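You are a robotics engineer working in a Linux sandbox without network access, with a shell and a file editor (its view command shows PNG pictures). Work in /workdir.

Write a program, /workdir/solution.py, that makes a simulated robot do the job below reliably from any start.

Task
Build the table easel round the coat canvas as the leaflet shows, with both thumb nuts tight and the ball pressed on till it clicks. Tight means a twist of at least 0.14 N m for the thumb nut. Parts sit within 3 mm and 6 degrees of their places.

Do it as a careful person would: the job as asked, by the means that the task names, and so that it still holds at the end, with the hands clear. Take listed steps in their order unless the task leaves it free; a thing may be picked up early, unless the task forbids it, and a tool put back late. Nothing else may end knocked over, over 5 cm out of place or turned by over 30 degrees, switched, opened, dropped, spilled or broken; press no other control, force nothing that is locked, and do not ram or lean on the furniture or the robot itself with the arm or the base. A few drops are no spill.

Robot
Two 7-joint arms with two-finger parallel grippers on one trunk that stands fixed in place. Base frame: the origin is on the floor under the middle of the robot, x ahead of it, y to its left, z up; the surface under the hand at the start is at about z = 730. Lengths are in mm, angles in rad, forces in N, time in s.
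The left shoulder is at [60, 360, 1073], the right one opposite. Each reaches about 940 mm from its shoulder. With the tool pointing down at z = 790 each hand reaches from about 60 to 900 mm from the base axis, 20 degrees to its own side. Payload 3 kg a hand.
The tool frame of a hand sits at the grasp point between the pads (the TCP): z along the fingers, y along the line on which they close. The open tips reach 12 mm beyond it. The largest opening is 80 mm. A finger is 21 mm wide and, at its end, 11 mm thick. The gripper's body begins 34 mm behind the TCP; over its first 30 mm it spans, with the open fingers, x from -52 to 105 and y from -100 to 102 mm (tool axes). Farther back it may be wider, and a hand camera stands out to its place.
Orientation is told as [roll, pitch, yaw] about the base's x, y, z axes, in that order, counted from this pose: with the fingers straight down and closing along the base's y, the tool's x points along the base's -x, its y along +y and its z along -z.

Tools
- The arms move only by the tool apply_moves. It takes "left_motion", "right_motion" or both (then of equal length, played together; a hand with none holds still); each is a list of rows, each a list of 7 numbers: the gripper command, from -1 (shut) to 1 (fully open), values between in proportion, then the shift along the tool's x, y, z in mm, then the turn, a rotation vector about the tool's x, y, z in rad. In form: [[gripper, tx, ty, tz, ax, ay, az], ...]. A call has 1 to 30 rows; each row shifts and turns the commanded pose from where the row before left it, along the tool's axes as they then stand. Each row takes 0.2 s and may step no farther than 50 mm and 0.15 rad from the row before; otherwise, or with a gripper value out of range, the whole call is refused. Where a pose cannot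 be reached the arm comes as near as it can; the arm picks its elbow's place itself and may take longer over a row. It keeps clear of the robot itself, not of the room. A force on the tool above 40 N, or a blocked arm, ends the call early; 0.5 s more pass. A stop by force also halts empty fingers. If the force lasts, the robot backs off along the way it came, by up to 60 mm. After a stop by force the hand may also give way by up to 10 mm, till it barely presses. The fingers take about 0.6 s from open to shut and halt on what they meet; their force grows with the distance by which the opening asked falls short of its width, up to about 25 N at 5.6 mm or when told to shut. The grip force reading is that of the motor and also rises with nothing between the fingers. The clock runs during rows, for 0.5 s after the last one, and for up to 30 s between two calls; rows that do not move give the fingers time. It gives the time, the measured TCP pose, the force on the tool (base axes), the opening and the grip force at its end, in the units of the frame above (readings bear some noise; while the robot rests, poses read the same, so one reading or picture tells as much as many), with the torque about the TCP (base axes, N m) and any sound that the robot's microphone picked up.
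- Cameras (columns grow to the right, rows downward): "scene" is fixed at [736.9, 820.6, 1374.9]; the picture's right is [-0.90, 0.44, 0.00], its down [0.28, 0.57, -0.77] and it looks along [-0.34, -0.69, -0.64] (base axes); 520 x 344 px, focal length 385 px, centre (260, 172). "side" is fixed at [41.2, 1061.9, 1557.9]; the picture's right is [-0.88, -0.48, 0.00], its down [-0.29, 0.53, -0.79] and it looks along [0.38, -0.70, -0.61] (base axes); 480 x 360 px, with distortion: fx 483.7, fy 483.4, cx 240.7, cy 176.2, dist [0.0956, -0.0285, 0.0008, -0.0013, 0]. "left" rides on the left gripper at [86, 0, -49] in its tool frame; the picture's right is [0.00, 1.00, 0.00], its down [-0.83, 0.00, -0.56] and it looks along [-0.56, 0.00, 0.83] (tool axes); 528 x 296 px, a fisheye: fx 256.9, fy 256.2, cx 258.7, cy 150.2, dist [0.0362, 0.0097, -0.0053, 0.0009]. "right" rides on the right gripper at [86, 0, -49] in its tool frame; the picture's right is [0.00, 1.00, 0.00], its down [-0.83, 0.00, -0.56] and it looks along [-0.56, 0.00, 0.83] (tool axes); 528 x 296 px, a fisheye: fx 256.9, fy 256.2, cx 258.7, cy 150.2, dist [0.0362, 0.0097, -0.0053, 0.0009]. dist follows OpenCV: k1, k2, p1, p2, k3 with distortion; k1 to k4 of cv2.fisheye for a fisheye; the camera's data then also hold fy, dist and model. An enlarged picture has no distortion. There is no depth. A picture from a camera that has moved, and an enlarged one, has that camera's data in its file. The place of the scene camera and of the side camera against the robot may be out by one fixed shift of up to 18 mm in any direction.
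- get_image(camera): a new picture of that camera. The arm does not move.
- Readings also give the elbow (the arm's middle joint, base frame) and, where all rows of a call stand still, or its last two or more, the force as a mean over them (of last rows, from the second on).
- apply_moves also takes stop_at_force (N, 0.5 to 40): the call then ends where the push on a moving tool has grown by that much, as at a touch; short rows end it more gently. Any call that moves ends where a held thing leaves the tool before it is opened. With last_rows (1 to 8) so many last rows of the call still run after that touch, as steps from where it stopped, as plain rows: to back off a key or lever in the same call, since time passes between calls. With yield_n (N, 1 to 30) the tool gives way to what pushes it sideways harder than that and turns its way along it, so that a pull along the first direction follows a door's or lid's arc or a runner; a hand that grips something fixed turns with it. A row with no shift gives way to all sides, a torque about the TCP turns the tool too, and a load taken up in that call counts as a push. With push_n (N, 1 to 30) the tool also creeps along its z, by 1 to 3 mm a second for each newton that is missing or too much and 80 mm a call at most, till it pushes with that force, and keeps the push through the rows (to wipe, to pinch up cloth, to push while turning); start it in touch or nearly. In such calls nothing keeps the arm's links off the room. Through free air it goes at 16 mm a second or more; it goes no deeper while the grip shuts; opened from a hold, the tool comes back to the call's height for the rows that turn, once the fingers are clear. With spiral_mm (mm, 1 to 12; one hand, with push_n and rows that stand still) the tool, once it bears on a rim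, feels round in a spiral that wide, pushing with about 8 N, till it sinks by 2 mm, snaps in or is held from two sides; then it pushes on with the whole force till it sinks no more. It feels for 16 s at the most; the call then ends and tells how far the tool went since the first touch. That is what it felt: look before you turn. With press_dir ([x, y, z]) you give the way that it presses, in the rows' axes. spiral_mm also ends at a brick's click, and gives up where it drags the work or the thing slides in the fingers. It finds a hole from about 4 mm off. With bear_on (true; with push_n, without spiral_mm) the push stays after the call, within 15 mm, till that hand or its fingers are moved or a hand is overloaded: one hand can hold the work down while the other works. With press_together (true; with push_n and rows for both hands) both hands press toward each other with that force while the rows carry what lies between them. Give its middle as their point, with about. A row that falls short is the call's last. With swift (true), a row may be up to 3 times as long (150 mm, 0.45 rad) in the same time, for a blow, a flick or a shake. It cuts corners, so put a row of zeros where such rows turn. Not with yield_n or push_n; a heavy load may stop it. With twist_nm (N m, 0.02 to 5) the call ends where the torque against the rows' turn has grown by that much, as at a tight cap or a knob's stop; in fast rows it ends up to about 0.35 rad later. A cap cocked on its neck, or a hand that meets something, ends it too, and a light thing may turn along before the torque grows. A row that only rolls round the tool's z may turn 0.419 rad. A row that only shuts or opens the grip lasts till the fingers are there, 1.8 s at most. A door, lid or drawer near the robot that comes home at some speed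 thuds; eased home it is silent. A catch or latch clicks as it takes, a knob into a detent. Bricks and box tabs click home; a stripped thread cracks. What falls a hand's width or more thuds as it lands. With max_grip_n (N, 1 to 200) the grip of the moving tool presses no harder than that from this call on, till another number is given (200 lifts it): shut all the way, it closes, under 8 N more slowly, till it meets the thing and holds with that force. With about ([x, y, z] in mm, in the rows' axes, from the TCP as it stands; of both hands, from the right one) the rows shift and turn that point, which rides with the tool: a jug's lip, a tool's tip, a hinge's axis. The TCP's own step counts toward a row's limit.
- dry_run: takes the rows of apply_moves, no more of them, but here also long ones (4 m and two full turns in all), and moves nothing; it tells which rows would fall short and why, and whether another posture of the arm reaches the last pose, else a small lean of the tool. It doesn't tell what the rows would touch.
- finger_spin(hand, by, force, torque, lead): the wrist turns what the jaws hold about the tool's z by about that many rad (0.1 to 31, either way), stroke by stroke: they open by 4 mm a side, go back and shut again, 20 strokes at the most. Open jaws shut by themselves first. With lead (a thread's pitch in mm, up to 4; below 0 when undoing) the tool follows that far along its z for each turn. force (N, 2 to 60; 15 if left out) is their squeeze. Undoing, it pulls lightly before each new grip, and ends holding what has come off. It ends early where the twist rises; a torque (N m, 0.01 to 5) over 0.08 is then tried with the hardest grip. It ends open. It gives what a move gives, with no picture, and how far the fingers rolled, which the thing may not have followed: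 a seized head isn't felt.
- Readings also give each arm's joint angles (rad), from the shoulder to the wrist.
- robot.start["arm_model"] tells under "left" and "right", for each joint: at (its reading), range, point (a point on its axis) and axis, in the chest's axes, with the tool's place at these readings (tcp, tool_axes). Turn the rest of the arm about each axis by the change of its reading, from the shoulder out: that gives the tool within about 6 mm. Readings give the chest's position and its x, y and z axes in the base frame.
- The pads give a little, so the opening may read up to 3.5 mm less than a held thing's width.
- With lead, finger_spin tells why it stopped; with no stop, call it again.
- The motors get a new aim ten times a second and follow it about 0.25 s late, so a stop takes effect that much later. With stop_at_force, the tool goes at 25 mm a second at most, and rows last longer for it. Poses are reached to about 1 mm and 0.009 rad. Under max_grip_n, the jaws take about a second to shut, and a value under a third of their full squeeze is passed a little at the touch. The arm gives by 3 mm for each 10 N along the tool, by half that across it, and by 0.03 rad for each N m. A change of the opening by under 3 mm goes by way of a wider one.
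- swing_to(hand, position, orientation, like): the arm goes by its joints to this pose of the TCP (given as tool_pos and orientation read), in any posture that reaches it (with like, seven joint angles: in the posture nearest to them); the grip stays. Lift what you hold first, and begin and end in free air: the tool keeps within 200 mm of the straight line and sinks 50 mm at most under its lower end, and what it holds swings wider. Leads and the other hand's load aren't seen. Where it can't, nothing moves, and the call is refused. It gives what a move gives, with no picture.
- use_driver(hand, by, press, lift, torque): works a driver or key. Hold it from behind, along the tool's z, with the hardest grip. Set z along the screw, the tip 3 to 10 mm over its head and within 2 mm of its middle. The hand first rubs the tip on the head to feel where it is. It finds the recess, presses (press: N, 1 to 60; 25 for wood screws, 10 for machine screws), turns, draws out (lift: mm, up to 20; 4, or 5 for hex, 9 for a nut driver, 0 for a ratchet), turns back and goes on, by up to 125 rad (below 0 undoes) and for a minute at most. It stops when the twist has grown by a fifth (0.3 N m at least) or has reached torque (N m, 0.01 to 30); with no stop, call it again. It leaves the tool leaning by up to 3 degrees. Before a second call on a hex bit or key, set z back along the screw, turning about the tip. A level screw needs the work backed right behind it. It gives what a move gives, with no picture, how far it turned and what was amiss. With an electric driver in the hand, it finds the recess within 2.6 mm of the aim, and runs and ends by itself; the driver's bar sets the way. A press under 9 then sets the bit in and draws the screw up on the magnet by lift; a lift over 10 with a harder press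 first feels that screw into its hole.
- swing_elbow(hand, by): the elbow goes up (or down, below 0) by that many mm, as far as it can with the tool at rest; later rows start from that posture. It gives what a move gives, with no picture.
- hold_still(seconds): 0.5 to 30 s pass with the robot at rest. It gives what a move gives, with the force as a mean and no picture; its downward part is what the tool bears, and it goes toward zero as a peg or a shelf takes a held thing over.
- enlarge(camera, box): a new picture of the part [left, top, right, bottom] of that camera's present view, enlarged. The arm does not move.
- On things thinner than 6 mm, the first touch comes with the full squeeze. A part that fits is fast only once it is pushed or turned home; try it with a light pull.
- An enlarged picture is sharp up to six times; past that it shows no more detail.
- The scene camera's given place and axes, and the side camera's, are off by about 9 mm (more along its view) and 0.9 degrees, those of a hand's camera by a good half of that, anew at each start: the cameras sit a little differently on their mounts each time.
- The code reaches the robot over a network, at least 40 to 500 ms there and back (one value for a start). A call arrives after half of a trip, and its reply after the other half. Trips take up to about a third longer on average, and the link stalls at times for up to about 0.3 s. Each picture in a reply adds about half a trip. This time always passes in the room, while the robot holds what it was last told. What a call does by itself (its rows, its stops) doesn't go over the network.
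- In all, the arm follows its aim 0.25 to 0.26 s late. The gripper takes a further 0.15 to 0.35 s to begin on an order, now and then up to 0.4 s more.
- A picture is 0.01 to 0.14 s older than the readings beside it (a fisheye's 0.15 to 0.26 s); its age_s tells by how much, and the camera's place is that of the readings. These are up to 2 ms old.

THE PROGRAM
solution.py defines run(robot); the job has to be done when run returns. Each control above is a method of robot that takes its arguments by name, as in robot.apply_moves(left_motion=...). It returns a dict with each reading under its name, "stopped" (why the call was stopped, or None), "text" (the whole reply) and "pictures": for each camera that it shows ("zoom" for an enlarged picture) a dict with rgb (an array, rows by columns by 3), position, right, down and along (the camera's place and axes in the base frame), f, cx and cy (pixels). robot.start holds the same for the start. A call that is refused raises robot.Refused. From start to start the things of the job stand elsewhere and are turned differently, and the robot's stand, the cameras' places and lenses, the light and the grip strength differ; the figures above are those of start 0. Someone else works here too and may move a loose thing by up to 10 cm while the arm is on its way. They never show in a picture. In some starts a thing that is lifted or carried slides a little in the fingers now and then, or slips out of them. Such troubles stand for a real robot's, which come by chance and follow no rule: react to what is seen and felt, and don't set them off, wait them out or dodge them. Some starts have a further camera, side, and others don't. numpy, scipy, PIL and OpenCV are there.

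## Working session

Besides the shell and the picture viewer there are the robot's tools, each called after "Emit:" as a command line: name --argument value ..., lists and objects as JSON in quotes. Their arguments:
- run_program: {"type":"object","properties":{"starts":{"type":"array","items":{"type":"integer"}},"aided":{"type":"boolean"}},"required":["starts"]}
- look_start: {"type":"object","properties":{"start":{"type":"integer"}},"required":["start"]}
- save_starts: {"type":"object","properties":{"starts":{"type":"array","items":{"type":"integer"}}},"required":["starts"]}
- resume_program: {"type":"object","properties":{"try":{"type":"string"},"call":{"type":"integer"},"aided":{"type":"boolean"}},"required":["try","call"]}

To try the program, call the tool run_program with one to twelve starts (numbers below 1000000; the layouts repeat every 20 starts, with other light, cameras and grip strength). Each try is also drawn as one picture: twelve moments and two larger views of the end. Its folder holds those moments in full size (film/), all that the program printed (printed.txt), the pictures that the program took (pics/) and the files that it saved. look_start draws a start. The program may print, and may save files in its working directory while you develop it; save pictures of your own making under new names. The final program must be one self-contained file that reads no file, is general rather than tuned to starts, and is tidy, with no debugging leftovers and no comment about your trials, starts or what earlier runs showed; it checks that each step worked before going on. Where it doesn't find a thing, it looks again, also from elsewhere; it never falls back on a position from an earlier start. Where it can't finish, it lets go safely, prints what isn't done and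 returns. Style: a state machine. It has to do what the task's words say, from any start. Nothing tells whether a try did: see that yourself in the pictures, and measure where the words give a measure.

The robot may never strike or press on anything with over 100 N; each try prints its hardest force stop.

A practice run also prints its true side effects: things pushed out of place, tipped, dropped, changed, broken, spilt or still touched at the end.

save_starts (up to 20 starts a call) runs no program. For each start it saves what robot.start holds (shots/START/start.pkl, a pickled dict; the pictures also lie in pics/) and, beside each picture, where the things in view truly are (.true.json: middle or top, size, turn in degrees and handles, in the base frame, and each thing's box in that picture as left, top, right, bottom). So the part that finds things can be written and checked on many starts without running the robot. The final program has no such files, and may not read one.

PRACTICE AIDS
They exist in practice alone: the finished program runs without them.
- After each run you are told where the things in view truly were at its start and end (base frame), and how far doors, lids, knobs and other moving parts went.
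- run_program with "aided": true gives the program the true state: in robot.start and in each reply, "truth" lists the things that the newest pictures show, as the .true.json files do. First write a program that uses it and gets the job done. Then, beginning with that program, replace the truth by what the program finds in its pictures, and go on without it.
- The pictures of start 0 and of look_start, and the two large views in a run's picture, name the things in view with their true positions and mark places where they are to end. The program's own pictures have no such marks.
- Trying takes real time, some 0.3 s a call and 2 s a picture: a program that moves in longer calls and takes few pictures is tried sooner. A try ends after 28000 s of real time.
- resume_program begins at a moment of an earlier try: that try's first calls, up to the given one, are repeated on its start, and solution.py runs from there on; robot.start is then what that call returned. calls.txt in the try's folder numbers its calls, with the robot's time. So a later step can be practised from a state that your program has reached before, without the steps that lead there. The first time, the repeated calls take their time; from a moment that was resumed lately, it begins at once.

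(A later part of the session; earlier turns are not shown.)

```bash
cd /workdir && cat src/a_geometry.py src/b_parts.py
```

```text
import copy
import enum
import functools
import itertools
from collections import Counter, namedtuple

import cv2
import numpy as np
from scipy.linalg import block_diag
from scipy.spatial import ConvexHull, cKDTree
from scipy.spatial.transform import Rotation

# ---------------------------------------------------------------------------
# Poses (4 x 4 matrices, mm)
# ---------------------------------------------------------------------------

X, Y, Z = np.eye(3)
DEG = np.pi / 180


def unit(v):
    v = np.asarray(v, float)
    return v / np.maximum(np.linalg.norm(v, axis=-1, keepdims=True), 1e-12)


def rot(vector):
    return cv2.Rodrigues(np.asarray(vector, float))[0]


def rotvec(R):
    return Rotation.from_matrix(R[:3, :3]).as_rotvec()


def frame(p=(0, 0, 0), R=None):
    T = np.eye(4)
    T[:3, 3] = p
    if R is not None:
        T[:3, :3] = R
    return T


def turn(vector):
    return frame(R=rot(vector))


def inv(T):
    return frame(-T[:3, :3].T @ T[:3, 3], T[:3, :3].T)


def apply(T, points):
    return np.asarray(points, float) @ T[:3, :3].T + T[:3, 3]


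def shifted(T, offset):
    return frame(T[:3, 3] + offset, T[:3, :3])


def gap(A, B):
    """Distance and angle between two poses."""
    cosine = (np.trace(A[:3, :3].T @ B[:3, :3]) - 1) / 2
    return np.linalg.norm(A[:3, 3] - B[:3, 3]), np.arccos(np.clip(cosine, -1, 1))


def between(A, B, s):
    step = rotvec(A[:3, :3].T @ B[:3, :3])
    return frame(A[:3, 3] + s * (B[:3, 3] - A[:3, 3]), A[:3, :3] @ rot(s * step))


def swing(a, b):
    """The smallest rotation that takes direction a to direction b."""
    a, b = unit(a), unit(b)
    axis = np.cross(a, b)
    if np.linalg.norm(axis) < 1e-9:
        axis = np.cross(a, X if abs(a[0]) < 0.9 else Y)
    return rot(unit(axis) * np.arccos(np.clip(a @ b, -1, 1)))


def level(T):
    """The nearest pose whose z points straight up."""
    return frame(T[:3, 3], swing(T[:3, 2], Z) @ T[:3, :3])


def tool_frame(p, approach, closing):
    z = unit(approach)
    y = unit(closing - z * (z @ closing))
    return frame(p, np.column_stack([np.cross(y, z), y, z]))


# ---------------------------------------------------------------------------
# Shapes: convex solids with the edges that show in a picture
# ---------------------------------------------------------------------------

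class Shape:
    """A rigid thing, put together from blocks, turned pieces and hole rims."""

    def __init__(self, step=3.0):
        self.step = step
        self.solids = []
        self.planes = []
        self.lathes = []
        self.points = np.zeros((0, 3))
        self.tangents = np.zeros((0, 3))

    def solid(self, vertices):
        vertices = np.asarray(vertices, float)
        self.solids.append(vertices)
        self.planes.append(np.unique(ConvexHull(vertices).equations.round(5), axis=0))
        return self

    def line(self, a, b):
        a, b = np.array(a, float), np.array(b, float)
        n = int(max(3, np.linalg.norm(b - a) / self.step))
        s = np.linspace(0, 1, n + 2)[1:-1, None]
        self.points = np.vstack([self.points, a + s * (b - a)])
        self.tangents = np.vstack([self.tangents, np.tile(unit(b - a), (n, 1))])
        return self

    def rectangle(self, x, y, z):
        """An axis-parallel rectangle: two of x, y and z are ranges."""
        c = list(itertools.product(*[np.atleast_1d(v) for v in (x, y, z)]))
        for i, j in ((0, 1), (1, 3), (3, 2), (2, 0)):
            self.line(c[i], c[j])
        return self

    def circle(self, centre, radius, axis=Z):
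        a = np.linspace(0, 2 * np.pi, int(max(16, 7 * radius / self.step)), endpoint=False)
        ring = np.column_stack([np.cos(a), np.sin(a), 0 * a]) @ swing(Z, axis).T
        self.points = np.vstack([self.points, np.add(centre, radius * ring)])
        self.tangents = np.vstack([self.tangents, np.cross(axis, ring)])
        return self

    def block(self, x, y, z, edges='xyz', base=True):
        """A block with its edges along the named axes; base=False omits the lowest."""
        c = np.array(list(itertools.product(x, y, z)), float)
        for i, j in itertools.combinations(range(8), 2):
            along = np.flatnonzero(c[i] != c[j])
            if len(along) == 1 and 'xyz'[along[0]] in edges and (base or c[j, 2] != z[0]):
                self.line(c[i], c[j])
        return self.solid(c)

    def lathe(self, profile, at=(0, 0, 0), axis=Z):
        """A convex turned piece; the profile lists (radius, height) from below."""
        profile = np.array(profile, float)
        T = frame(at, swing(Z, axis))
        self.lathes.append((profile, T))
        a = np.linspace(0, 2 * np.pi, 16, endpoint=False)
        rings = [np.column_stack([r * np.cos(a), r * np.sin(a), z + 0 * a]) for r, z in profile]
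        return self.solid(apply(T, np.vstack(rings)))

    def add(self, other, T):
        """Take in another shape at a pose."""
        for vertices in other.solids:
            self.solid(apply(T, vertices))
        self.lathes += [(profile, T @ place) for profile, place in other.lathes]
        self.points = np.vstack([self.points, apply(T, other.points)])
        self.tangents = np.vstack([self.tangents, other.tangents @ T[:3, :3].T])
        return self

    def done(self, spacing=4.0):
        self.vertices = np.vstack(self.solids)
        low, high = self.vertices.min(0), self.vertices.max(0)
        self.centre = (low + high) / 2
        self.radius = np.linalg.norm(self.vertices - self.centre, axis=1).max()
        self.cloud = np.vstack([self._surface(v, spacing) for v in self.solids])
        return self

    @staticmethod
    def _surface(vertices, spacing):
        """Points that cover a solid's surface."""
        found = []
        for a, b, c in vertices[ConvexHull(vertices).simplices]:
            n = int(np.ceil(max(np.linalg.norm(e) for e in (b - a, c - a, c - b)) / spacing * 1.5))
            u, v = np.triu_indices(n + 1)
            found.append(a + np.outer(u, b - a) / n + np.outer(n - v, c - a) / n)
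        found = np.vstack(found)
        _, first = np.unique(np.round(found / spacing), axis=0, return_index=True)
        return np.vstack([vertices[::1 + len(vertices) // 40], found[first]])

    def blocks(self, eye, points, shrink=0.3):
        """Which sight lines from eye to the points pass through the shape."""
        hidden = np.zeros(len(points), bool)
        rays = points - eye
        for planes in self.planes:
            start = planes[:, :3] @ eye + planes[:, 3] + shrink
            rate = rays @ planes[:, :3].T
            rate[np.abs(rate) < 1e-9] = 1e-9
            t = -start / rate
            enter = np.where(rate < 0, t, 0).max(1)
            leave = np.where(rate > 0, t, 1).min(1)
            hidden |= enter < np.minimum(leave, 1)
        return hidden

    def _contour(self, profile, eye):
        """Outline points and tangents of a turned piece, seen from eye."""
        r, z = profile.T
        bearing, reach = np.arctan2(eye[1], eye[0]), max(np.hypot(eye[0], eye[1]), 1e-6)
        normal = unit(np.column_stack([np.diff(z), -np.diff(r)]))
        limit = (r[:-1] - normal[:, 1] / normal[:, 0] * (eye[2] - z[:-1])) / reach
        half = np.arccos(np.clip(limit, -1, 1))
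        points, tangents = [], []
        for i in np.flatnonzero(np.abs(limit) < 1):
            for a in (bearing - half[i], bearing + half[i]):
                ends = np.column_stack([r[i:i + 2] * np.cos(a), r[i:i + 2] * np.sin(a), z[i:i + 2]])
                n = int(max(1, np.linalg.norm(ends[1] - ends[0]) / self.step))
                points.append(ends[0] + np.outer((np.arange(n) + 0.5) / n, ends[1] - ends[0]))
                tangents.append(np.tile(unit(ends[1] - ends[0]), (n, 1)))
        half = np.r_[np.pi * (eye[2] < z[0]), half, np.pi * (eye[2] > z[-1])]
        for i in range(len(r)):
            n = int(abs(half[i + 1] - half[i]) * r[i] / self.step + 0.5)
            if n:
                a = half[i] + (half[i + 1] - half[i]) * (np.arange(n) + 0.5) / n
                a = np.r_[bearing - a, bearing + a]
                points.append(np.column_stack([r[i] * np.cos(a), r[i] * np.sin(a), z[i] + 0 * a]))
                tangents.append(np.column_stack([-np.sin(a), np.cos(a), 0 * a]))
        if not points:
            return np.zeros((0, 3)), np.zeros((0, 3))
        return np.vstack(points), np.vstack(tangents)

    def edges(self, eye):
        """Points and tangents of all edges that are in sight from eye."""
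        return self._edges(tuple(6 * np.round(eye / 6)))

    @functools.lru_cache(maxsize=256)
    def _edges(self, eye):
        eye = np.array(eye)
        points, tangents = [self.points], [self.tangents]
        for profile, T in self.lathes:
            p, t = self._contour(profile, apply(inv(T), eye))
            points.append(apply(T, p))
            tangents.append(t @ T[:3, :3].T)
        points, tangents = np.vstack(points), np.vstack(tangents)
        seen = ~self.blocks(eye, points)
        return points[seen], tangents[seen]
# ---------------------------------------------------------------------------
# The kit. Each part's axes are those of the built easel: x to its back, z up.
# ---------------------------------------------------------------------------

DECK = 36.0                                            # top of the box over the mat
SOCKETS = frame((29.3, 0, 60.3), rot(8 * DEG * Y))     # between the two mouths; the easel leans back
POST_Y = 50.0
RING = (-50.0, -62.0)
CLIP_X, CLIP_Y = -56.5, (-6.0, 40.0)
SLOT_Z = (8.0, 31.0)
MAT_HALF, MAT_THICKNESS = np.array([170.0, 350.0]), 8.0
TABLE = np.array([(-210.0, -915.0), (490.0, 435.0)])   # its corners, from the middle of the mat
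PAGE = turn(30 * DEG * Y)                              # how the leaflet leans
PEG_HOLE, SHOULDER = 35.0, 138.0                       # over an upright's foot
PEG_PIN = 17.5


def make_socket_block():
    s = Shape(3.0).block((-16, 16), (-75, 75), (-25, 0), base=False)
    s.step = 1.5
    for y in (-POST_Y, POST_Y):
        s.rectangle((-7.3, 7.3), (y - 7.3, y + 7.3), 0)
    return s


def make_box():
    s = Shape(5.0).block((-77.5, 77.5), (-90, 90), (0, DECK), base=False).add(make_socket_block(), SOCKETS)
    s.step = 2.5
    s.rectangle(-77.5, (-29, 29), SLOT_Z)
    s.lathe([(21, DECK), (21, DECK + 6)], (*RING, 0)).circle((*RING, DECK + 6), 18).circle((*RING, DECK + 6), 21)
    for y in CLIP_Y:
        s.block((CLIP_X - 12, CLIP_X + 12), (y - 3.6, y + 3.6), (DECK, DECK + 9), edges='')
        for x in (CLIP_X - 12, CLIP_X + 7):
            s.block((x, x + 5), (y - 3.6, y + 3.6), (DECK, DECK + 16), base=False)
    return s.done()


def make_upright():
    s = Shape().block((-7, 7), (-7, 7), (1.5, SHOULDER), base=False)
    s.block((-5.5, 5.5), (-5.5, 5.5), (0, 1.5), edges='').rectangle((-5.5, 5.5), (-5.5, 5.5), 0)
    s.step = 1.5
    s.lathe([(2.4, SHOULDER), (2.4, 165), (1.5, 166)])
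    return s.circle((-7, 0, PEG_HOLE), 3.1, X).circle((7, 0, PEG_HOLE), 3.1, X).done()


def make_ledge():
    s = Shape().block((-38, 13), (-72, 72), (0, 12)).block((-38, -32.3), (-72, 72), (12, 16.7), base=False)
    s.block((-12.8, -8.5), (-38, 38), (12, 16.7), base=False)
    for y in (-POST_Y, POST_Y):
        s.rectangle((-7.5, 7.5), (y - 7.5, y + 7.5), 12)
    return s.done()


def make_rail():
    s = Shape().block((-13, 13), (-65, 65), (0, 18)).rectangle((-5.5, 5.5), (-9.5, 9.5), 18)
    return s.circle((0, -POST_Y, 18), 3.5).circle((0, POST_Y, 18), 3.5).done()


def make_mast():
    s = Shape().block((-5, 5), (-9, 9), (0, 88), edges='z').lathe([(3.5, 88), (3.5, 96.5), (2.2, 98)])
    return s.rectangle((-3.5, 3.5), (-7.5, 7.5), 0).rectangle((-4, 4), (-8, 8), 88).done()


def make_clamp():
    s = Shape(2.0).block((-37, 11), (-22, 22), (0, 16)).block((-37, -33), (-22, 22), (-6, 0))
    return s.rectangle((-5.5, 5.5), (-9.5, 9.5), 16).done()


def make_drawer():
    s = Shape().block((0, 118.5), (-28, 28), (0, 3), edges='')
    for x, y in (((0, 6), (-28, 28)), ((113, 118.5), (-28, 28)), ((0, 118.5), (-28, -24)), ((0, 118.5), (24, 28))):
        s.block(x, y, (0, 22), edges='')
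    s.rectangle((0, 118.5), (-28, 28), 0).rectangle((0, 118.5), (-28, 28), 22).rectangle((6, 113), (-24, 24), 22)
    for x, y in itertools.product((0, 118.5), (-28, 28)):
        s.line((x, y, 0), (x, y, 22))
    s.step = 1.5
    s.lathe([(3.3, 0), (3.3, 7)], (0, 0, 11), -X)
    return s.lathe([(5, 6.5), (6.1, 7.6), (6.1, 12.8), (4.8, 14)], (0, 0, 11), -X).done()


def make_peg():
    s = Shape(1.5).lathe([(1.6, 0), (2.8, 1.9), (2.8, PEG_PIN)])
    return s.lathe([(6, PEG_PIN), (6.35, PEG_PIN + 0.4), (6.35, 37.2), (4.8, 39)]).done()


def make_nut():
    s = Shape(1.5).lathe([(6.4, 0), (7, 0.6), (7, 3.8)]).lathe([(10.6, 3.8), (11.7, 4.9), (11.7, 12.9), (10.6, 14)])
    return s.circle((0, 0, 14), 3.3).circle((0, 0, 0), 3.3).done()


def make_ball():
    a = np.radians(np.arange(-56, 89, 16))
    s = Shape(1.5).lathe(np.column_stack([11.9 * np.cos(a), 11.8 + 11.9 * np.sin(a)]))
    return s.lathe([(7.5, 0), (7.5, 3)]).circle((0, 0, 0), 3.7).done()


def make_pot():
    s = Shape(2.0).lathe([(16.5, 0), (17.05, 27.8)]).lathe([(17.4, 27.8), (17.4, 30)])
    return s.circle((0, 0, 30), 15.7).circle((0, 0, 30), 17.4).done()


def make_brush():
    s = Shape(2.0).lathe([(2.8, -60), (4.5, -42), (5, -25), (5, 20), (3.8, 40)], axis=Y)
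    return s.lathe([(3.8, 40), (3.6, 48), (0.6, 60)], axis=Y).done()


def make_canvas():
    return Shape(5.0).block((-8, 8), (-50, 50), (0, 150)).done()


def make_mat():
    """The work mat with its grey rests; the origin is the middle of its top."""
    (x, y), s = MAT_HALF, Shape(8.0)
    s.rectangle((-x, x), (-y, y), 0)
    for side in (-1, 1):
        s.block((-x, x), (side * y - side, side * y), (-MAT_THICKNESS, 0), edges='')
        s.block((side * x - side, side * x), (-y, y), (-MAT_THICKNESS, 0), edges='')
    s.step = 4.0
    s.block((-16, 6), (-313, -229), (0, 20), base=False)
    for y in (-140, -170):
        s.block((101, 137), (y - 4, y + 4), (0, 7), base=False)
    for x in (117.5, 142.5):
        s.block((x - 4, x + 4), (-310, -240), (0, 16), base=False)
    for x, y in (*itertools.product((-125, -73), (202, 290)), (135, 210), (135, 270), (53, -205), (53, -251)):
        s.block((x - 12, x + 12), (y - 4, y + 4), (0, 8), edges='')
    for x, y in itertools.product((43.5, 62.5), (-205, -251)):
        s.block((x - 2.5, x + 2.5), (y - 4, y + 4), (8, 15), edges='')
    return s.lathe([(3, 0), (3, 8)], (-74, -299, 0)).done()


def make_leaflet():
    """The leaflet on its stand; the origin is on the table, under the middle of its lower edge."""
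    page = Shape(10.0).block((0, 4), (-210, 210), (6, 306), edges='').rectangle(0, (-210, 210), (6, 306))
    for z in (14.5, 102, 189, 276.5):
        page.line((0, -201, z), (0, 201, z))
    for y, z in ((-201.5, 14.5), (-121, 102), (-40.3, 14.5), (40.3, 102), (121, 14.5), (201.5, 14.5)):
        page.line((0, y, z), (0, y, 276.5))
    page.step = 3.0
    page.rectangle(0, (-158, -83), (23, 85))
    return Shape().add(page, PAGE).block((0, 190), (-210, 210), (0, 4), edges='').done(9.0)


def make_room():
    """The walls and the shelf round the table, in the mat's axes."""
    s = Shape().block((TABLE[1][0], TABLE[1][0] + 1), (TABLE[0][1], TABLE[1][1]), (0, 700), edges='')
    s.block((-400, TABLE[1][0]), (TABLE[0][1] - 1, TABLE[0][1]), (0, 700), edges='')
    return s.block((80, TABLE[1][0]), (TABLE[1][1] + 10, TABLE[1][1] + 200), (0, 700), edges='').done(30.0)


SHAPES = {'mat': make_mat(), 'leaflet': make_leaflet(), 'room': make_room(),
          'box': make_box(), 'upright': make_upright(), 'ledge': make_ledge(), 'rail': make_rail(),
          'mast': make_mast(), 'clamp': make_clamp(), 'drawer': make_drawer(), 'peg': make_peg(),
          'nut': make_nut(), 'ball': make_ball(), 'pot': make_pot(), 'brush': make_brush(),
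          'canvas': make_canvas()}
```

```bash
cd /workdir && cat src/c_vision.py src/d_arms.py
```

```text
# ---------------------------------------------------------------------------
# Pictures, and fitting a shape's edges to them
# ---------------------------------------------------------------------------

TONE = 1024


class Camera:
    """How a hand's camera differs from what the robot states of it."""

    def __init__(self):
        self.offset, self.stretch = np.eye(4), 0.0


class View:
    """An undistorted picture with its camera's pose (x right, y down, z along)."""

    def __init__(self, picture, camera):
        self.rgb, self.camera = np.asarray(picture['rgb']), camera
        self.middle = np.array([picture['cx'], picture['cy']], float)
        self.given, self.given_f = camera_pose(picture), float(picture['f'])
        self.size = np.array(self.rgb.shape[1::-1])
        self.screens = []
        self._cache = {}
        self.correct()

    def correct(self):
        self.pose, self.f = self.given @ self.camera.offset, self.given_f * (1 + self.camera.stretch)

    def relative_to(self, carrier):
        """The same picture, told in the axes of something that moves."""
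        other = copy.copy(self)
        other.pose = inv(carrier) @ self.pose
        other.screens = [(shape, inv(carrier) @ T) for shape, T in self.screens]
        return other

    @property
    def eye(self):
        return self.pose[:3, 3]

    def project(self, points):
        q = (np.asarray(points, float) - self.eye) @ self.pose[:3, :3]
        return self.f * q[..., :2] / np.maximum(q[..., 2:], 1.0) + self.middle

    def project_sheet(self, points):
        """The same for an array of rows and columns, but faster."""
        K = np.array([[self.f, 0, self.middle[0]], [0, self.f, self.middle[1]], [0, 0, 1]])
        q = cv2.transform(points.astype(np.float32), K @ inv(self.pose)[:3])
        return q[..., :2] / np.maximum(q[..., 2:], 1)

    def ray(self, pixels):
        xy = (np.asarray(pixels, float) - self.middle) / self.f
        return np.concatenate([xy, np.ones_like(xy[..., :1])], -1) @ self.pose[:3, :3].T

    def at_height(self, pixels, z):
        ray = self.ray(pixels)
        return self.eye + ray * (z - self.eye[2]) / ray[..., 2:]

    def scale(self, point):
        """Pixels to the mm at a point."""
        return self.f / max((point - self.eye) @ self.pose[:3, 2], 20.0)

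    def contains(self, pixels, margin=0):
        inside = (pixels >= margin) & (pixels <= self.size - 1 - margin)
        return inside[..., 0] & inside[..., 1]

    def hidden(self, points, others=()):
        """Which points lie behind the hands or the other things."""
        return screened(self.eye, points, [*self.screens, *others])

    def tones(self, blur):
        """The picture as smoothed logarithms (in 1/TONE), with colour counting above brightness."""
        if blur not in self._cache:
            log = np.log(cv2.GaussianBlur(self.rgb.astype(np.float32), (0, 0), blur) + 25)
            grey = log.mean(2, keepdims=True)
            self._cache[blur] = (TONE * (2 * log - grey)).astype(np.int16)
        return self._cache[blur]


def screened(eye, points, solids):
    """Which points cannot be seen from eye for the solids, a list of (shape, pose)."""
    hidden = np.zeros(len(points), bool)
    rays = points - eye
    for shape, T in solids if len(points) else ():
        centre = apply(T, shape.centre) - eye
        s = np.clip(rays @ centre / (rays ** 2).sum(1), 0, 1)
        near = np.linalg.norm(s[:, None] * rays - centre, axis=1) < shape.radius
        if near.any():
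            back = inv(T)
            hidden[near] |= shape.blocks(apply(back, eye), apply(back, points[near]))
    return hidden


def camera_pose(picture):
    axes = np.column_stack([picture['right'], picture['down'], picture['along']])
    u, _, vt = np.linalg.svd(axes.astype(float))
    return frame(picture['position'], u @ vt)


def sample(image, pixels):
    pixels = pixels.astype(np.float32)
    return cv2.remap(image, pixels[..., 0], pixels[..., 1], cv2.INTER_LINEAR,
                     borderMode=cv2.BORDER_REPLICATE)


def visible_edges(shape, pose, view, others=()):
    """A shape's edge points in a view: in its own axes, as pixels, and their normals."""
    centre = apply(pose, shape.centre)
    if not view.contains(view.project(centre), -2 * shape.radius * view.scale(centre)):
        return np.zeros((0, 3)), np.zeros((0, 2)), np.zeros((0, 2))
    points, tangents = shape.edges(apply(inv(pose), view.eye))
    world = apply(pose, points)
    pixels = view.project(world)
    along = view.project(world + tangents @ pose[:3, :3].T) - pixels
    keep = view.contains(pixels, 3) & (np.linalg.norm(along, axis=1) > 0.25 * view.scale(pose[:3, 3]))
    keep[keep] = ~view.hidden(world[keep], others)
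    along = unit(along[keep])
    return points[keep], pixels[keep], np.column_stack([-along[:, 1], along[:, 0]])


def nearest_edges(view, pixels, normals, reach):
    """Offset (pixels) and strength of the picture's edge across each point."""
    step = max(0.7, reach / 10)
    k = np.arange(-np.ceil(reach / step) - 2, np.ceil(reach / step) + 3) * step
    image = view.tones(0.6 if step < 1 else 1.0 if step < 2 else 1.8)
    across = pixels[:, None] + k[None, :, None] * normals[:, None]
    along = max(1.5, step) * np.column_stack([normals[:, 1], -normals[:, 0]])[:, None]
    profile = sum(sample(image, across + s * along) for s in (-1, 0, 1)) / (3 * TONE)
    change = np.linalg.norm(profile[:, 2:] - profile[:, :-2], axis=2)
    left, mid, right = change[:, :-2], change[:, 1:-1], change[:, 2:]
    merit = np.sqrt(mid) * np.exp(-0.5 * (k[2:-2] / reach) ** 2) * ((mid >= left) & (mid >= right))
    rows, best = np.arange(len(pixels)), merit.argmax(1)
    a, b, c = left[rows, best], mid[rows, best], right[rows, best]
    offset = k[2:-2][best] + step * np.clip(0.5 * (c - a) / np.maximum(2 * b - a - c, 1e-6), -0.5, 0.5)
    return offset, np.where(merit[rows, best] > 0, np.clip((b - 0.025) / 0.15, 0, 1), 0)


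def pixel_rates(view, world, normals):
    """How far each pixel moves along its normal for a shift of its point."""
    q = (world - view.eye) @ view.pose[:3, :3]
    slope = -(normals * q[:, :2]).sum(1) / q[:, 2]
    return (view.f / q[:, 2:] * np.column_stack([normals, slope])) @ view.pose[:3, :3].T


def nudge(pose, centre, step):
    """Shift a pose by step[:3] and turn it about centre by step[3:]."""
    R = rot(step[3:])
    return frame(R @ (pose[:3, 3] - centre) + centre + step[:3], R @ pose[:3, :3])


def robust_step(J, residual, weight, spread, prior, drift):
    """Weighted least squares that pays little heed to outliers."""
    step = np.zeros(J.shape[1])
    for _ in range(4):
        w = weight / (1 + ((residual - J @ step) / spread) ** 2)
        step = np.linalg.solve((J.T * w) @ J + prior, (J.T * w) @ residual - prior @ drift)
    return step


def fit(shape, pose, views, reaches=(4, 2.5, 1.5, 1, 0.6, 0.6), sigma=(10, 10, 10, 0.3, 0.3, 0.3),
        others=()):
    """Move a pose till the shape's edges lie on those of the views.

    reaches: how far (mm) edges are sought in each round; sigma: how far the
    pose is expected to be off along and about the three axes, or its certainty.
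    """
    first = pose
    prior = sigma if np.ndim(sigma) == 2 else certainty(sigma)
    for reach in reaches:
        centre = apply(pose, shape.centre)
        J, residual, weight = [], [], []
        for view in views:
            points, pixels, normals = visible_edges(shape, pose, view, others)
            if len(points):
                scale = view.scale(centre)
                offset, strength = nearest_edges(view, pixels, normals, max(reach * scale, 1.5))
                world = apply(pose, points)
                rates = pixel_rates(view, world, normals) / scale
                J.append(np.hstack([rates, np.cross(world - centre, rates)]))
                residual.append(offset / scale)
                weight.append(strength / (0.3 ** 2 + scale ** -2))
        if not J:
            break
        drift = np.r_[centre - apply(first, shape.centre), rotvec(pose @ inv(first))]
        pose = nudge(pose, centre, robust_step(np.vstack(J), np.concatenate(residual),
                                               np.concatenate(weight), 0.35 * reach, prior, drift))
    return pose


def agreement(shape, pose, views, others=(), within=0.5):
    """The share of a shape's visible edges that the views bear out, and their number."""
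    found = []
    for view in views:
        points, pixels, normals = visible_edges(shape, pose, view, others)
        if len(points):
            near = max(within * view.scale(apply(pose, shape.centre)), 1.2)
            offset, strength = nearest_edges(view, pixels, normals, 1.5 * near)
            found.append(np.sqrt(strength) * np.exp(-0.5 * (offset / near) ** 2))
    found = np.concatenate(found) if found else np.zeros(0)
    return found.sum() / (len(found) + 3), len(found)


def certainty(sigma, thing=None, axes=None):
    """The weights of a pose's six errors, from how large they may be along and about some axes."""
    A = np.eye(6)
    if axes is not None:
        A[:3, 3:] = np.cross(axes[:3, 3] - thing.centre, np.eye(3))
        A = np.kron(np.eye(2), axes[:3, :3].T) @ A
    return A.T @ np.diag(1 / np.square(sigma, dtype=float)) @ A


def adjust(things, views, reaches, slack, screens):
    """Fit the poses of things and the errors of the views' cameras together.

    things maps each thing to the certainty of its pose; slack tells how far a
    camera's place, direction and scale may be off; screens are things that hide others.
    """
    cameras = list(dict.fromkeys(view.camera for view in views))
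    column = {key: 7 * i for i, key in enumerate([*cameras, *things])}
    prior = block_diag(*[np.diag(np.repeat(slack, (3, 3, 1)) ** -2.0)] * len(cameras),
                       *[block_diag(weights, 1) for weights in things.values()])
    drift = np.zeros(len(prior))
    for reach in reaches:
        J, residual, weight = [np.zeros((0, len(prior)))], [[]], [[]]
        for view, thing in itertools.product(views, things):
            others = [(other.shape, other.pose) for other in screens if other is not thing]
            points, pixels, normals = visible_edges(thing.shape, thing.pose, view, others)
            if not len(points):
                continue
            world, scale, R = apply(thing.pose, points), view.scale(thing.centre), view.pose[:3, :3]
            offset, strength = nearest_edges(view, pixels, normals, max(reach * scale, 1.5))
            rates = pixel_rates(view, world, normals) / scale
            rows, i, j = np.zeros((len(points), len(prior))), column[view.camera], column[thing]
            rows[:, i:i + 6] = -np.hstack([rates @ R, np.cross(world - view.eye, rates) @ R])
            rows[:, i + 6] = ((pixels - view.middle) * normals).sum(1) / scale
            rows[:, j:j + 6] = np.hstack([rates, np.cross(world - thing.centre, rates)])
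            J.append(rows)
            residual.append(offset / scale)
            weight.append(strength / (0.6 ** 2 + scale ** -2))
        step = robust_step(np.vstack(J), np.concatenate(residual), np.concatenate(weight), 0.4 * reach, prior, drift)
        drift += step
        steps = dict(zip(column, step.reshape(-1, 7)))
        for camera in cameras:
            camera.offset = camera.offset @ frame(steps[camera][:3], rot(steps[camera][3:6]))
            camera.stretch += steps[camera][6]
        for view in views:
            view.correct()
        for thing in things:
            thing.pose = nudge(thing.pose, thing.centre, steps[thing][:6])


def calibrate(things, views, reaches):
    """Find how the cameras really sit on the hands, from pictures of things at rest."""
    flat = {thing: 1e-5 if thing.kind in ('mat', 'box') else 0.03 for thing in things}
    adjust({thing: certainty((20, 20, 20, tilt, tilt, 0.1)) for thing, tilt in flat.items()}, views, reaches,
           (6, 0.012, 0.002), [thing for thing in things if thing.kind == 'box'])


def compare(things, views, screens):
    """Measure how things lie to each other, letting each picture be a little off as a whole."""
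    for view in views:
        view.camera = copy.copy(view.camera)
    adjust(things, views, (2, 1.5, 1, 1, 0.7, 0.7), (0.4, 0.002, 0.001), screens)


def best_fit(shape, starts, views, others, sigma):
    """The best of the fits from several starting poses, and its agreement."""
    fits = [fit(shape, pose, views, (4, 3, 2, 1.5, 1), sigma, others) for pose in starts]
    shares = [agreement(shape, pose, views, others, 0.7)[0] for pose in fits]
    return fits[np.argmax(shares)], max(shares)
# ---------------------------------------------------------------------------
# The arms: their reach, their outline, and their commands
# ---------------------------------------------------------------------------

SIDES = ('left', 'right')
TOOL_DOWN = np.diag([-1.0, 1.0, -1.0])
MOUNT = frame((86.2, 0, -48.6), tool_frame((0, 0, 0), (-0.5636, 0, 0.8260), (-0.8260, 0, -0.5636))[:3, :3])
LENS = (257.0, np.array([258.7, 150.2]), np.array([528, 296]))    # focal length, centre, size
FINGER_TIP, FINGER_HALF = 12.0, 10.5


class Trouble(Exception):
    """A step did not work out."""


class Dropped(Trouble):
    """The held part has left the fingers."""


@functools.lru_cache(maxsize=None)
def hand_boxes(opening):
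    """The hand as boxes in tool axes: middles and half sizes. The first eight are the fingers."""
    spans = [((-FINGER_HALF, FINGER_HALF), sorted((side * (opening / 2 + inner), side * (opening / 2 + outer))), z)
             for side in (-1, 1)
             for inner, outer, z in ((0, 11, (0, FINGER_TIP)), (0, 14, (-9, 0)), (3, 19, (-20, -9)),
                                     (5, 25, (-36, -20)))]
    spans += [((-21, 21), (-101, 102), (-60, -35)), ((-27, 27), (-101, 102), (-112, -60)),
              ((-44, 44), (-92, 92), (-152, -110)), ((-52, -27), (-18, 18), (-83, -45))]
    spans += [(x, (-5, 5), z) for x, z in (((27, 45), (-100, -84)), ((45, 62), (-93, -76)), ((62, 80), (-85, -68)))]
    spans += [(x, (-14, 14), z) for x, z in (((84, 97), (-84, -50)), ((74, 103), (-80, -59)), ((74, 109), (-76, -67)))]
    spans = np.array(spans, float)
    return spans.mean(2), (spans[..., 1] - spans[..., 0]) / 2


def box_corners(middles, halves):
    signs = np.array(list(itertools.product((-1, 1), repeat=3)))
    return middles[:, None] + signs * halves[:, None]


def box_distance(points, middles, halves):
    """Each point's distance from the nearest of the boxes; below 0 inside."""
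    points, middles, halves = (np.asarray(a.T, np.float32, 'C') for a in (points, middles, halves))
    out = np.abs(points[:, None] - middles[..., None]) - halves[..., None]
    return (np.sqrt((np.maximum(out, 0) ** 2).sum(0)) + np.minimum(out.max(0), 0)).min(0)


@functools.lru_cache(maxsize=None)
def hand_shape(opening):
    shape = Shape()
    for corners in box_corners(*hand_boxes(opening)):
        shape.solid(corners)
    return shape.done(spacing=7.0)


@functools.lru_cache(maxsize=None)
def finger_shape(opening):
    """The fingers, a little enlarged, as they screen the hand's own camera."""
    shape = Shape()
    middles, halves = hand_boxes(opening)
    for corners in box_corners(middles[:8], halves[:8] + (0, 1, 0)):
        shape.solid(corners)
    return shape.done(spacing=30.0)


class Chain:
    """One arm's joints, for many postures at a time."""

    def __init__(self, model, chest):
        self.at = np.array(model['at'])
        self.low, self.high = np.array(model['range']).T
        self.points = apply(chest, model['point'])
        self.axes = unit(model['axis']) @ chest[:3, :3].T
        self.tool = chest @ frame(model['tcp'], np.array(model['tool_axes']).T)
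        self.skews = np.array([np.cross(np.eye(3), a) for a in self.axes])

    def forward(self, q):
        """Tool poses, and the points and axes of the joints."""
        q = np.atleast_2d(q) - self.at
        R, t = np.tile(np.eye(3), (len(q), 1, 1)), np.zeros((len(q), 3))
        points, axes = [], []
        for angle, point, axis, K in zip(q.T, self.points, self.axes, self.skews):
            points.append(R @ point + t)
            axes.append(R @ axis)
            R = R @ (np.eye(3) + np.sin(angle)[:, None, None] * K
                     + (1 - np.cos(angle))[:, None, None] * (K @ K))
            t = points[-1] - R @ point
        T = np.tile(np.eye(4), (len(q), 1, 1))
        T[:, :3, :3], T[:, :3, 3] = R @ self.tool[:3, :3], R @ self.tool[:3, 3] + t
        return T, np.stack(points, 1), np.stack(axes, 1)

    def _guess(self, targets):
        """An elbow-up posture that faces each target, with the hand rolled to suit."""
        q = np.tile([0, 0.1, 0, 1.9, 0, 1.1, -0.8], (len(targets), 1))
        out = targets[:, :3, 3] - 200 * targets[:, :3, 2] - self.points[0]
        q[:, 0] = np.arctan2(out[:, 1], out[:, 0]) * np.sign(self.axes[0, 2])
        T, _, axes = self.forward(q)
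        D = T[:, :3, :3].transpose(0, 2, 1) @ targets[:, :3, :3]
        roll = np.arctan2(D[:, 1, 0] - D[:, 0, 1], D[:, 0, 0] + D[:, 1, 1])
        q[:, 6] += roll * np.sign((axes[:, 6] * T[:, :3, 2]).sum(1))
        q[:, 6] = (q[:, 6] + np.pi) % (2 * np.pi) - np.pi
        return q

    def solve(self, targets, start=None):
        """Joint angles for the poses, and how much strain each means (inf: out of reach)."""
        targets = np.reshape(targets, (-1, 4, 4))
        q = self._guess(targets) if start is None else np.array(np.broadcast_to(start, (len(targets), 7)))
        middle, half = (self.high + self.low) / 2, (self.high - self.low) / 2
        for i in range(40):
            q = np.clip(q, self.low + 0.03, self.high - 0.03)
            T, points, axes = self.forward(q)
            error = np.hstack([(targets[:, :3, 3] - T[:, :3, 3]) / 300, Rotation.from_matrix(
                targets[:, :3, :3] @ T[:, :3, :3].transpose(0, 2, 1)).as_rotvec()])
            size = np.linalg.norm(error, axis=1)
            if i == 39 or (i > 15 and size.max() < 1e-3):
                break
            J = np.concatenate([np.cross(axes, T[:, None, :3, 3] - points) / 300, axes], 2)
            pull = -(0.15 * q * [0, 0, 1, 0, 0.15, 0, 0] + 0.3 * ((q - middle) / half) ** 15) * (i < 28)
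            wanted = error / np.maximum(1, size / 0.4)[:, None] - np.einsum('nji,nj->ni', J, pull)
            damped = J.transpose(0, 2, 1) @ J + 0.002 * np.eye(6)
            q = q + pull + (J @ np.linalg.solve(damped, wanted[..., None]))[..., 0]
        room = np.minimum(q - self.low, self.high - q)
        strain = ((np.maximum(0, 1 - room / 0.35) ** 2).sum(1) * 3 + 0.25 * q[:, 2] ** 2 + 0.08 * q[:, 4] ** 2
                  + 6 * np.maximum(0, 0.95 - q[:, 3]) ** 2 + 2 * np.maximum(0, 0.35 - q[:, 5]) ** 2)
        return q, np.where(size < 2e-3, strain, np.inf)

    def links(self, q):
        """Balls that cover the arm up to the hand: middles and radii."""
        T, points, _ = self.forward(q)
        shoulder, bend, elbow, wrist, last = points[0, [1, 2, 3, 4, 6]]
        back = T[0, :3, 2]
        pieces = [(shoulder, bend, 5, 75), (elbow, wrist, 10, 62),
                  (wrist, last - 112 * back, 4, 52), (last - 112 * back, last - 45 * back, 4, 47)]
        middles = np.vstack([np.linspace(a, b, n) for a, b, n, _ in pieces])
        return middles, np.concatenate([np.full(n, r) for _, _, n, r in pieces])


class Arm:
    """One arm with its gripper and camera."""

    def __init__(self, rig, side):
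        self.rig, self.side = rig, side
        self.outward = Y if side == 'left' else -Y
        self.chain = Chain(rig.start['arm_model'][side],
                           frame(rig.start['chest position'], np.array(rig.start['chest axes']).T))
        self.camera = Camera()
        self.held, self.grasp = None, None    # the part in the fingers, and the tool's pose in its axes
        self.width = 0.0                      # of the part, where it is held
        self.read(rig.start)
        self.aim, self.doubt = self.pose, 0.3    # the commanded pose as far as known, and its variance
        self.grip = 1.0

    def read(self, reply):
        R = Rotation.from_euler('xyz', reply[self.side + '_orientation']).as_matrix() @ TOOL_DOWN
        self.pose = frame(reply[self.side + '_tool_pos'], R)
        self.q = np.array(reply[self.side + '_joint angles'])
        self.force = np.array(reply[self.side + '_ft_force'])
        self.opening = reply[self.side + '_opening']
        if self.held:
            self.held.pose = self.pose @ inv(self.grasp)

    def rows(self, poses, pace=45.0, turn_pace=0.14):
        rows, last = [], self.aim
        for pose in poses:
            distance, angle = gap(last, pose)
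            n, first = int(np.ceil(max(distance / pace, angle / turn_pace, 1e-6))), last
            for i in range(n):
                following = between(first, pose, (i + 1) / n)
                step, last = inv(last) @ following, following
                rows.append([self.grip, *map(float, step[:3, 3]), *map(float, rotvec(step))])
        return rows

    def send(self, rows, **options):
        """Play rows, and keep track of the commanded pose."""
        reply = self.rig.call('apply_moves', **{self.side + '_motion': rows}, **options)
        start, stopped = self.aim, reply['stopped']
        for row in rows:
            self.aim = self.aim @ frame(row[1:4], rot(row[4:]))
        if stopped and "row's line" in stopped:
            line = self.aim[:3, 3] - start[:3, 3]
            self.aim = between(start, self.aim, (self.pose[:3, 3] - start[:3, 3]) @ line / (line @ line + 1e-9))
        elif stopped or 'push_n' in options or 'yield_n' in options:
            self.aim, self.doubt = self.pose, 1.0
        if stopped and self.held and self.opening < 2.5:
            raise Dropped(f'the {self.held.kind} slipped out of the fingers')
        return reply

    def follow(self, poses, pace=45.0, **options):
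        """Play poses one after the other; gives why the arm stopped early, or None."""
        rows = self.rows(poses, pace)
        for i in range(0, len(rows), 30):
            stopped = self.send(rows[i:i + 30], **options)['stopped']
            if stopped:
                return stopped
        return None

    def move(self, *poses, pace=45.0):
        """Go through free air. The hand lands a little off its aim, the more so the faster it went."""
        self.doubt += (0.002 * gap(self.aim, poses[-1])[0]) ** 2 + 0.01
        stopped = self.follow(poses, pace)
        if stopped:
            raise Trouble(f'the {self.side} arm was stopped: {stopped}')
        distance, angle = gap(self.pose, self.aim)
        scatter = 0.5 + 0.045 * pace
        if distance > 5 * scatter + 3 or angle > 0.05:
            raise Trouble(f'the {self.side} arm fell short by {distance:.0f} mm and {angle:.2f} rad')
        gain = self.doubt / (self.doubt + scatter ** 2)
        self.aim = frame(between(self.aim, self.pose, gain)[:3, 3], between(self.aim, self.pose, 0.1)[:3, :3])
        self.doubt *= 1 - gain

    def feel(self, pose, force, pace=5.0):
        """Go slowly and straight to a pose; tells whether a push of that force ended it first."""
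        return bool(self.follow([pose], pace, stop_at_force=force))

    def reaches(self, poses):
        """Ask the robot whether it could play these poses from where it is."""
        rows = self.rows(poses[::-1 - len(poses) // 24][::-1], 400.0, 0.8)
        try:
            return 'short' not in self.rig.robot.dry_run(**{self.side + '_motion': rows[:30]})['text']
        except self.rig.robot.Refused:
            return True

    def set_opening(self, width, **options):
        self.grip = float(np.clip(width / 40 - 1, -1, 1))
        self.send([[self.grip, 0, 0, 0, 0, 0, 0]], **options)

    def picture(self, point, size):
        """An enlarged picture of about size mm round a point."""
        self.rig.come_to_rest()
        focal, centre, frame_size = LENS
        q = apply(inv(self.pose @ MOUNT @ self.camera.offset), point)
        off = max(np.hypot(q[0], q[1]), 1e-6)
        angle = np.arctan2(off, q[2])
        middle = centre + focal * angle * (1 + 0.036 * angle ** 2) * q[:2] / off
        half = float(np.clip(focal * np.arctan(size / 2 / np.linalg.norm(q)), 30, 147))
        middle = np.clip(middle, half, frame_size - half)
        box = [int(v) for v in (*(middle - half), *(middle + half))]
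        picture = self.rig.robot.enlarge(camera=self.side, box=box)['pictures']['zoom']
        view = View(picture, self.camera)
        self.pose = view.given @ inv(MOUNT)
        if self.held:
            self.held.pose = self.pose @ inv(self.grasp)
        view.screens = [((finger_shape if arm is self else hand_shape)(round(arm.opening)), arm.pose)
                        for arm in self.rig.arms]
        return view


class Rig:
    """Both arms, kept up to date with each reply of the robot."""

    def __init__(self, robot):
        self.robot, self.start = robot, robot.start
        self.arms = [Arm(self, side) for side in SIDES]
        self.resting = True

    def other(self, arm):
        return self.arms[arm is self.arms[0]]

    def call(self, tool, **arguments):
        try:
            reply = getattr(self.robot, tool)(**arguments)
        except self.robot.Refused as refusal:
            raise Trouble(f'{tool} was refused: {refusal}') from None
        for arm in self.arms:
            arm.read(reply)
        self.resting = tool == 'hold_still'
        return reply

    def come_to_rest(self):
        """Pictures are older than their readings, so the arms must have stood for a moment."""
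        if not self.resting:
            self.call('hold_still', seconds=0.6)
```

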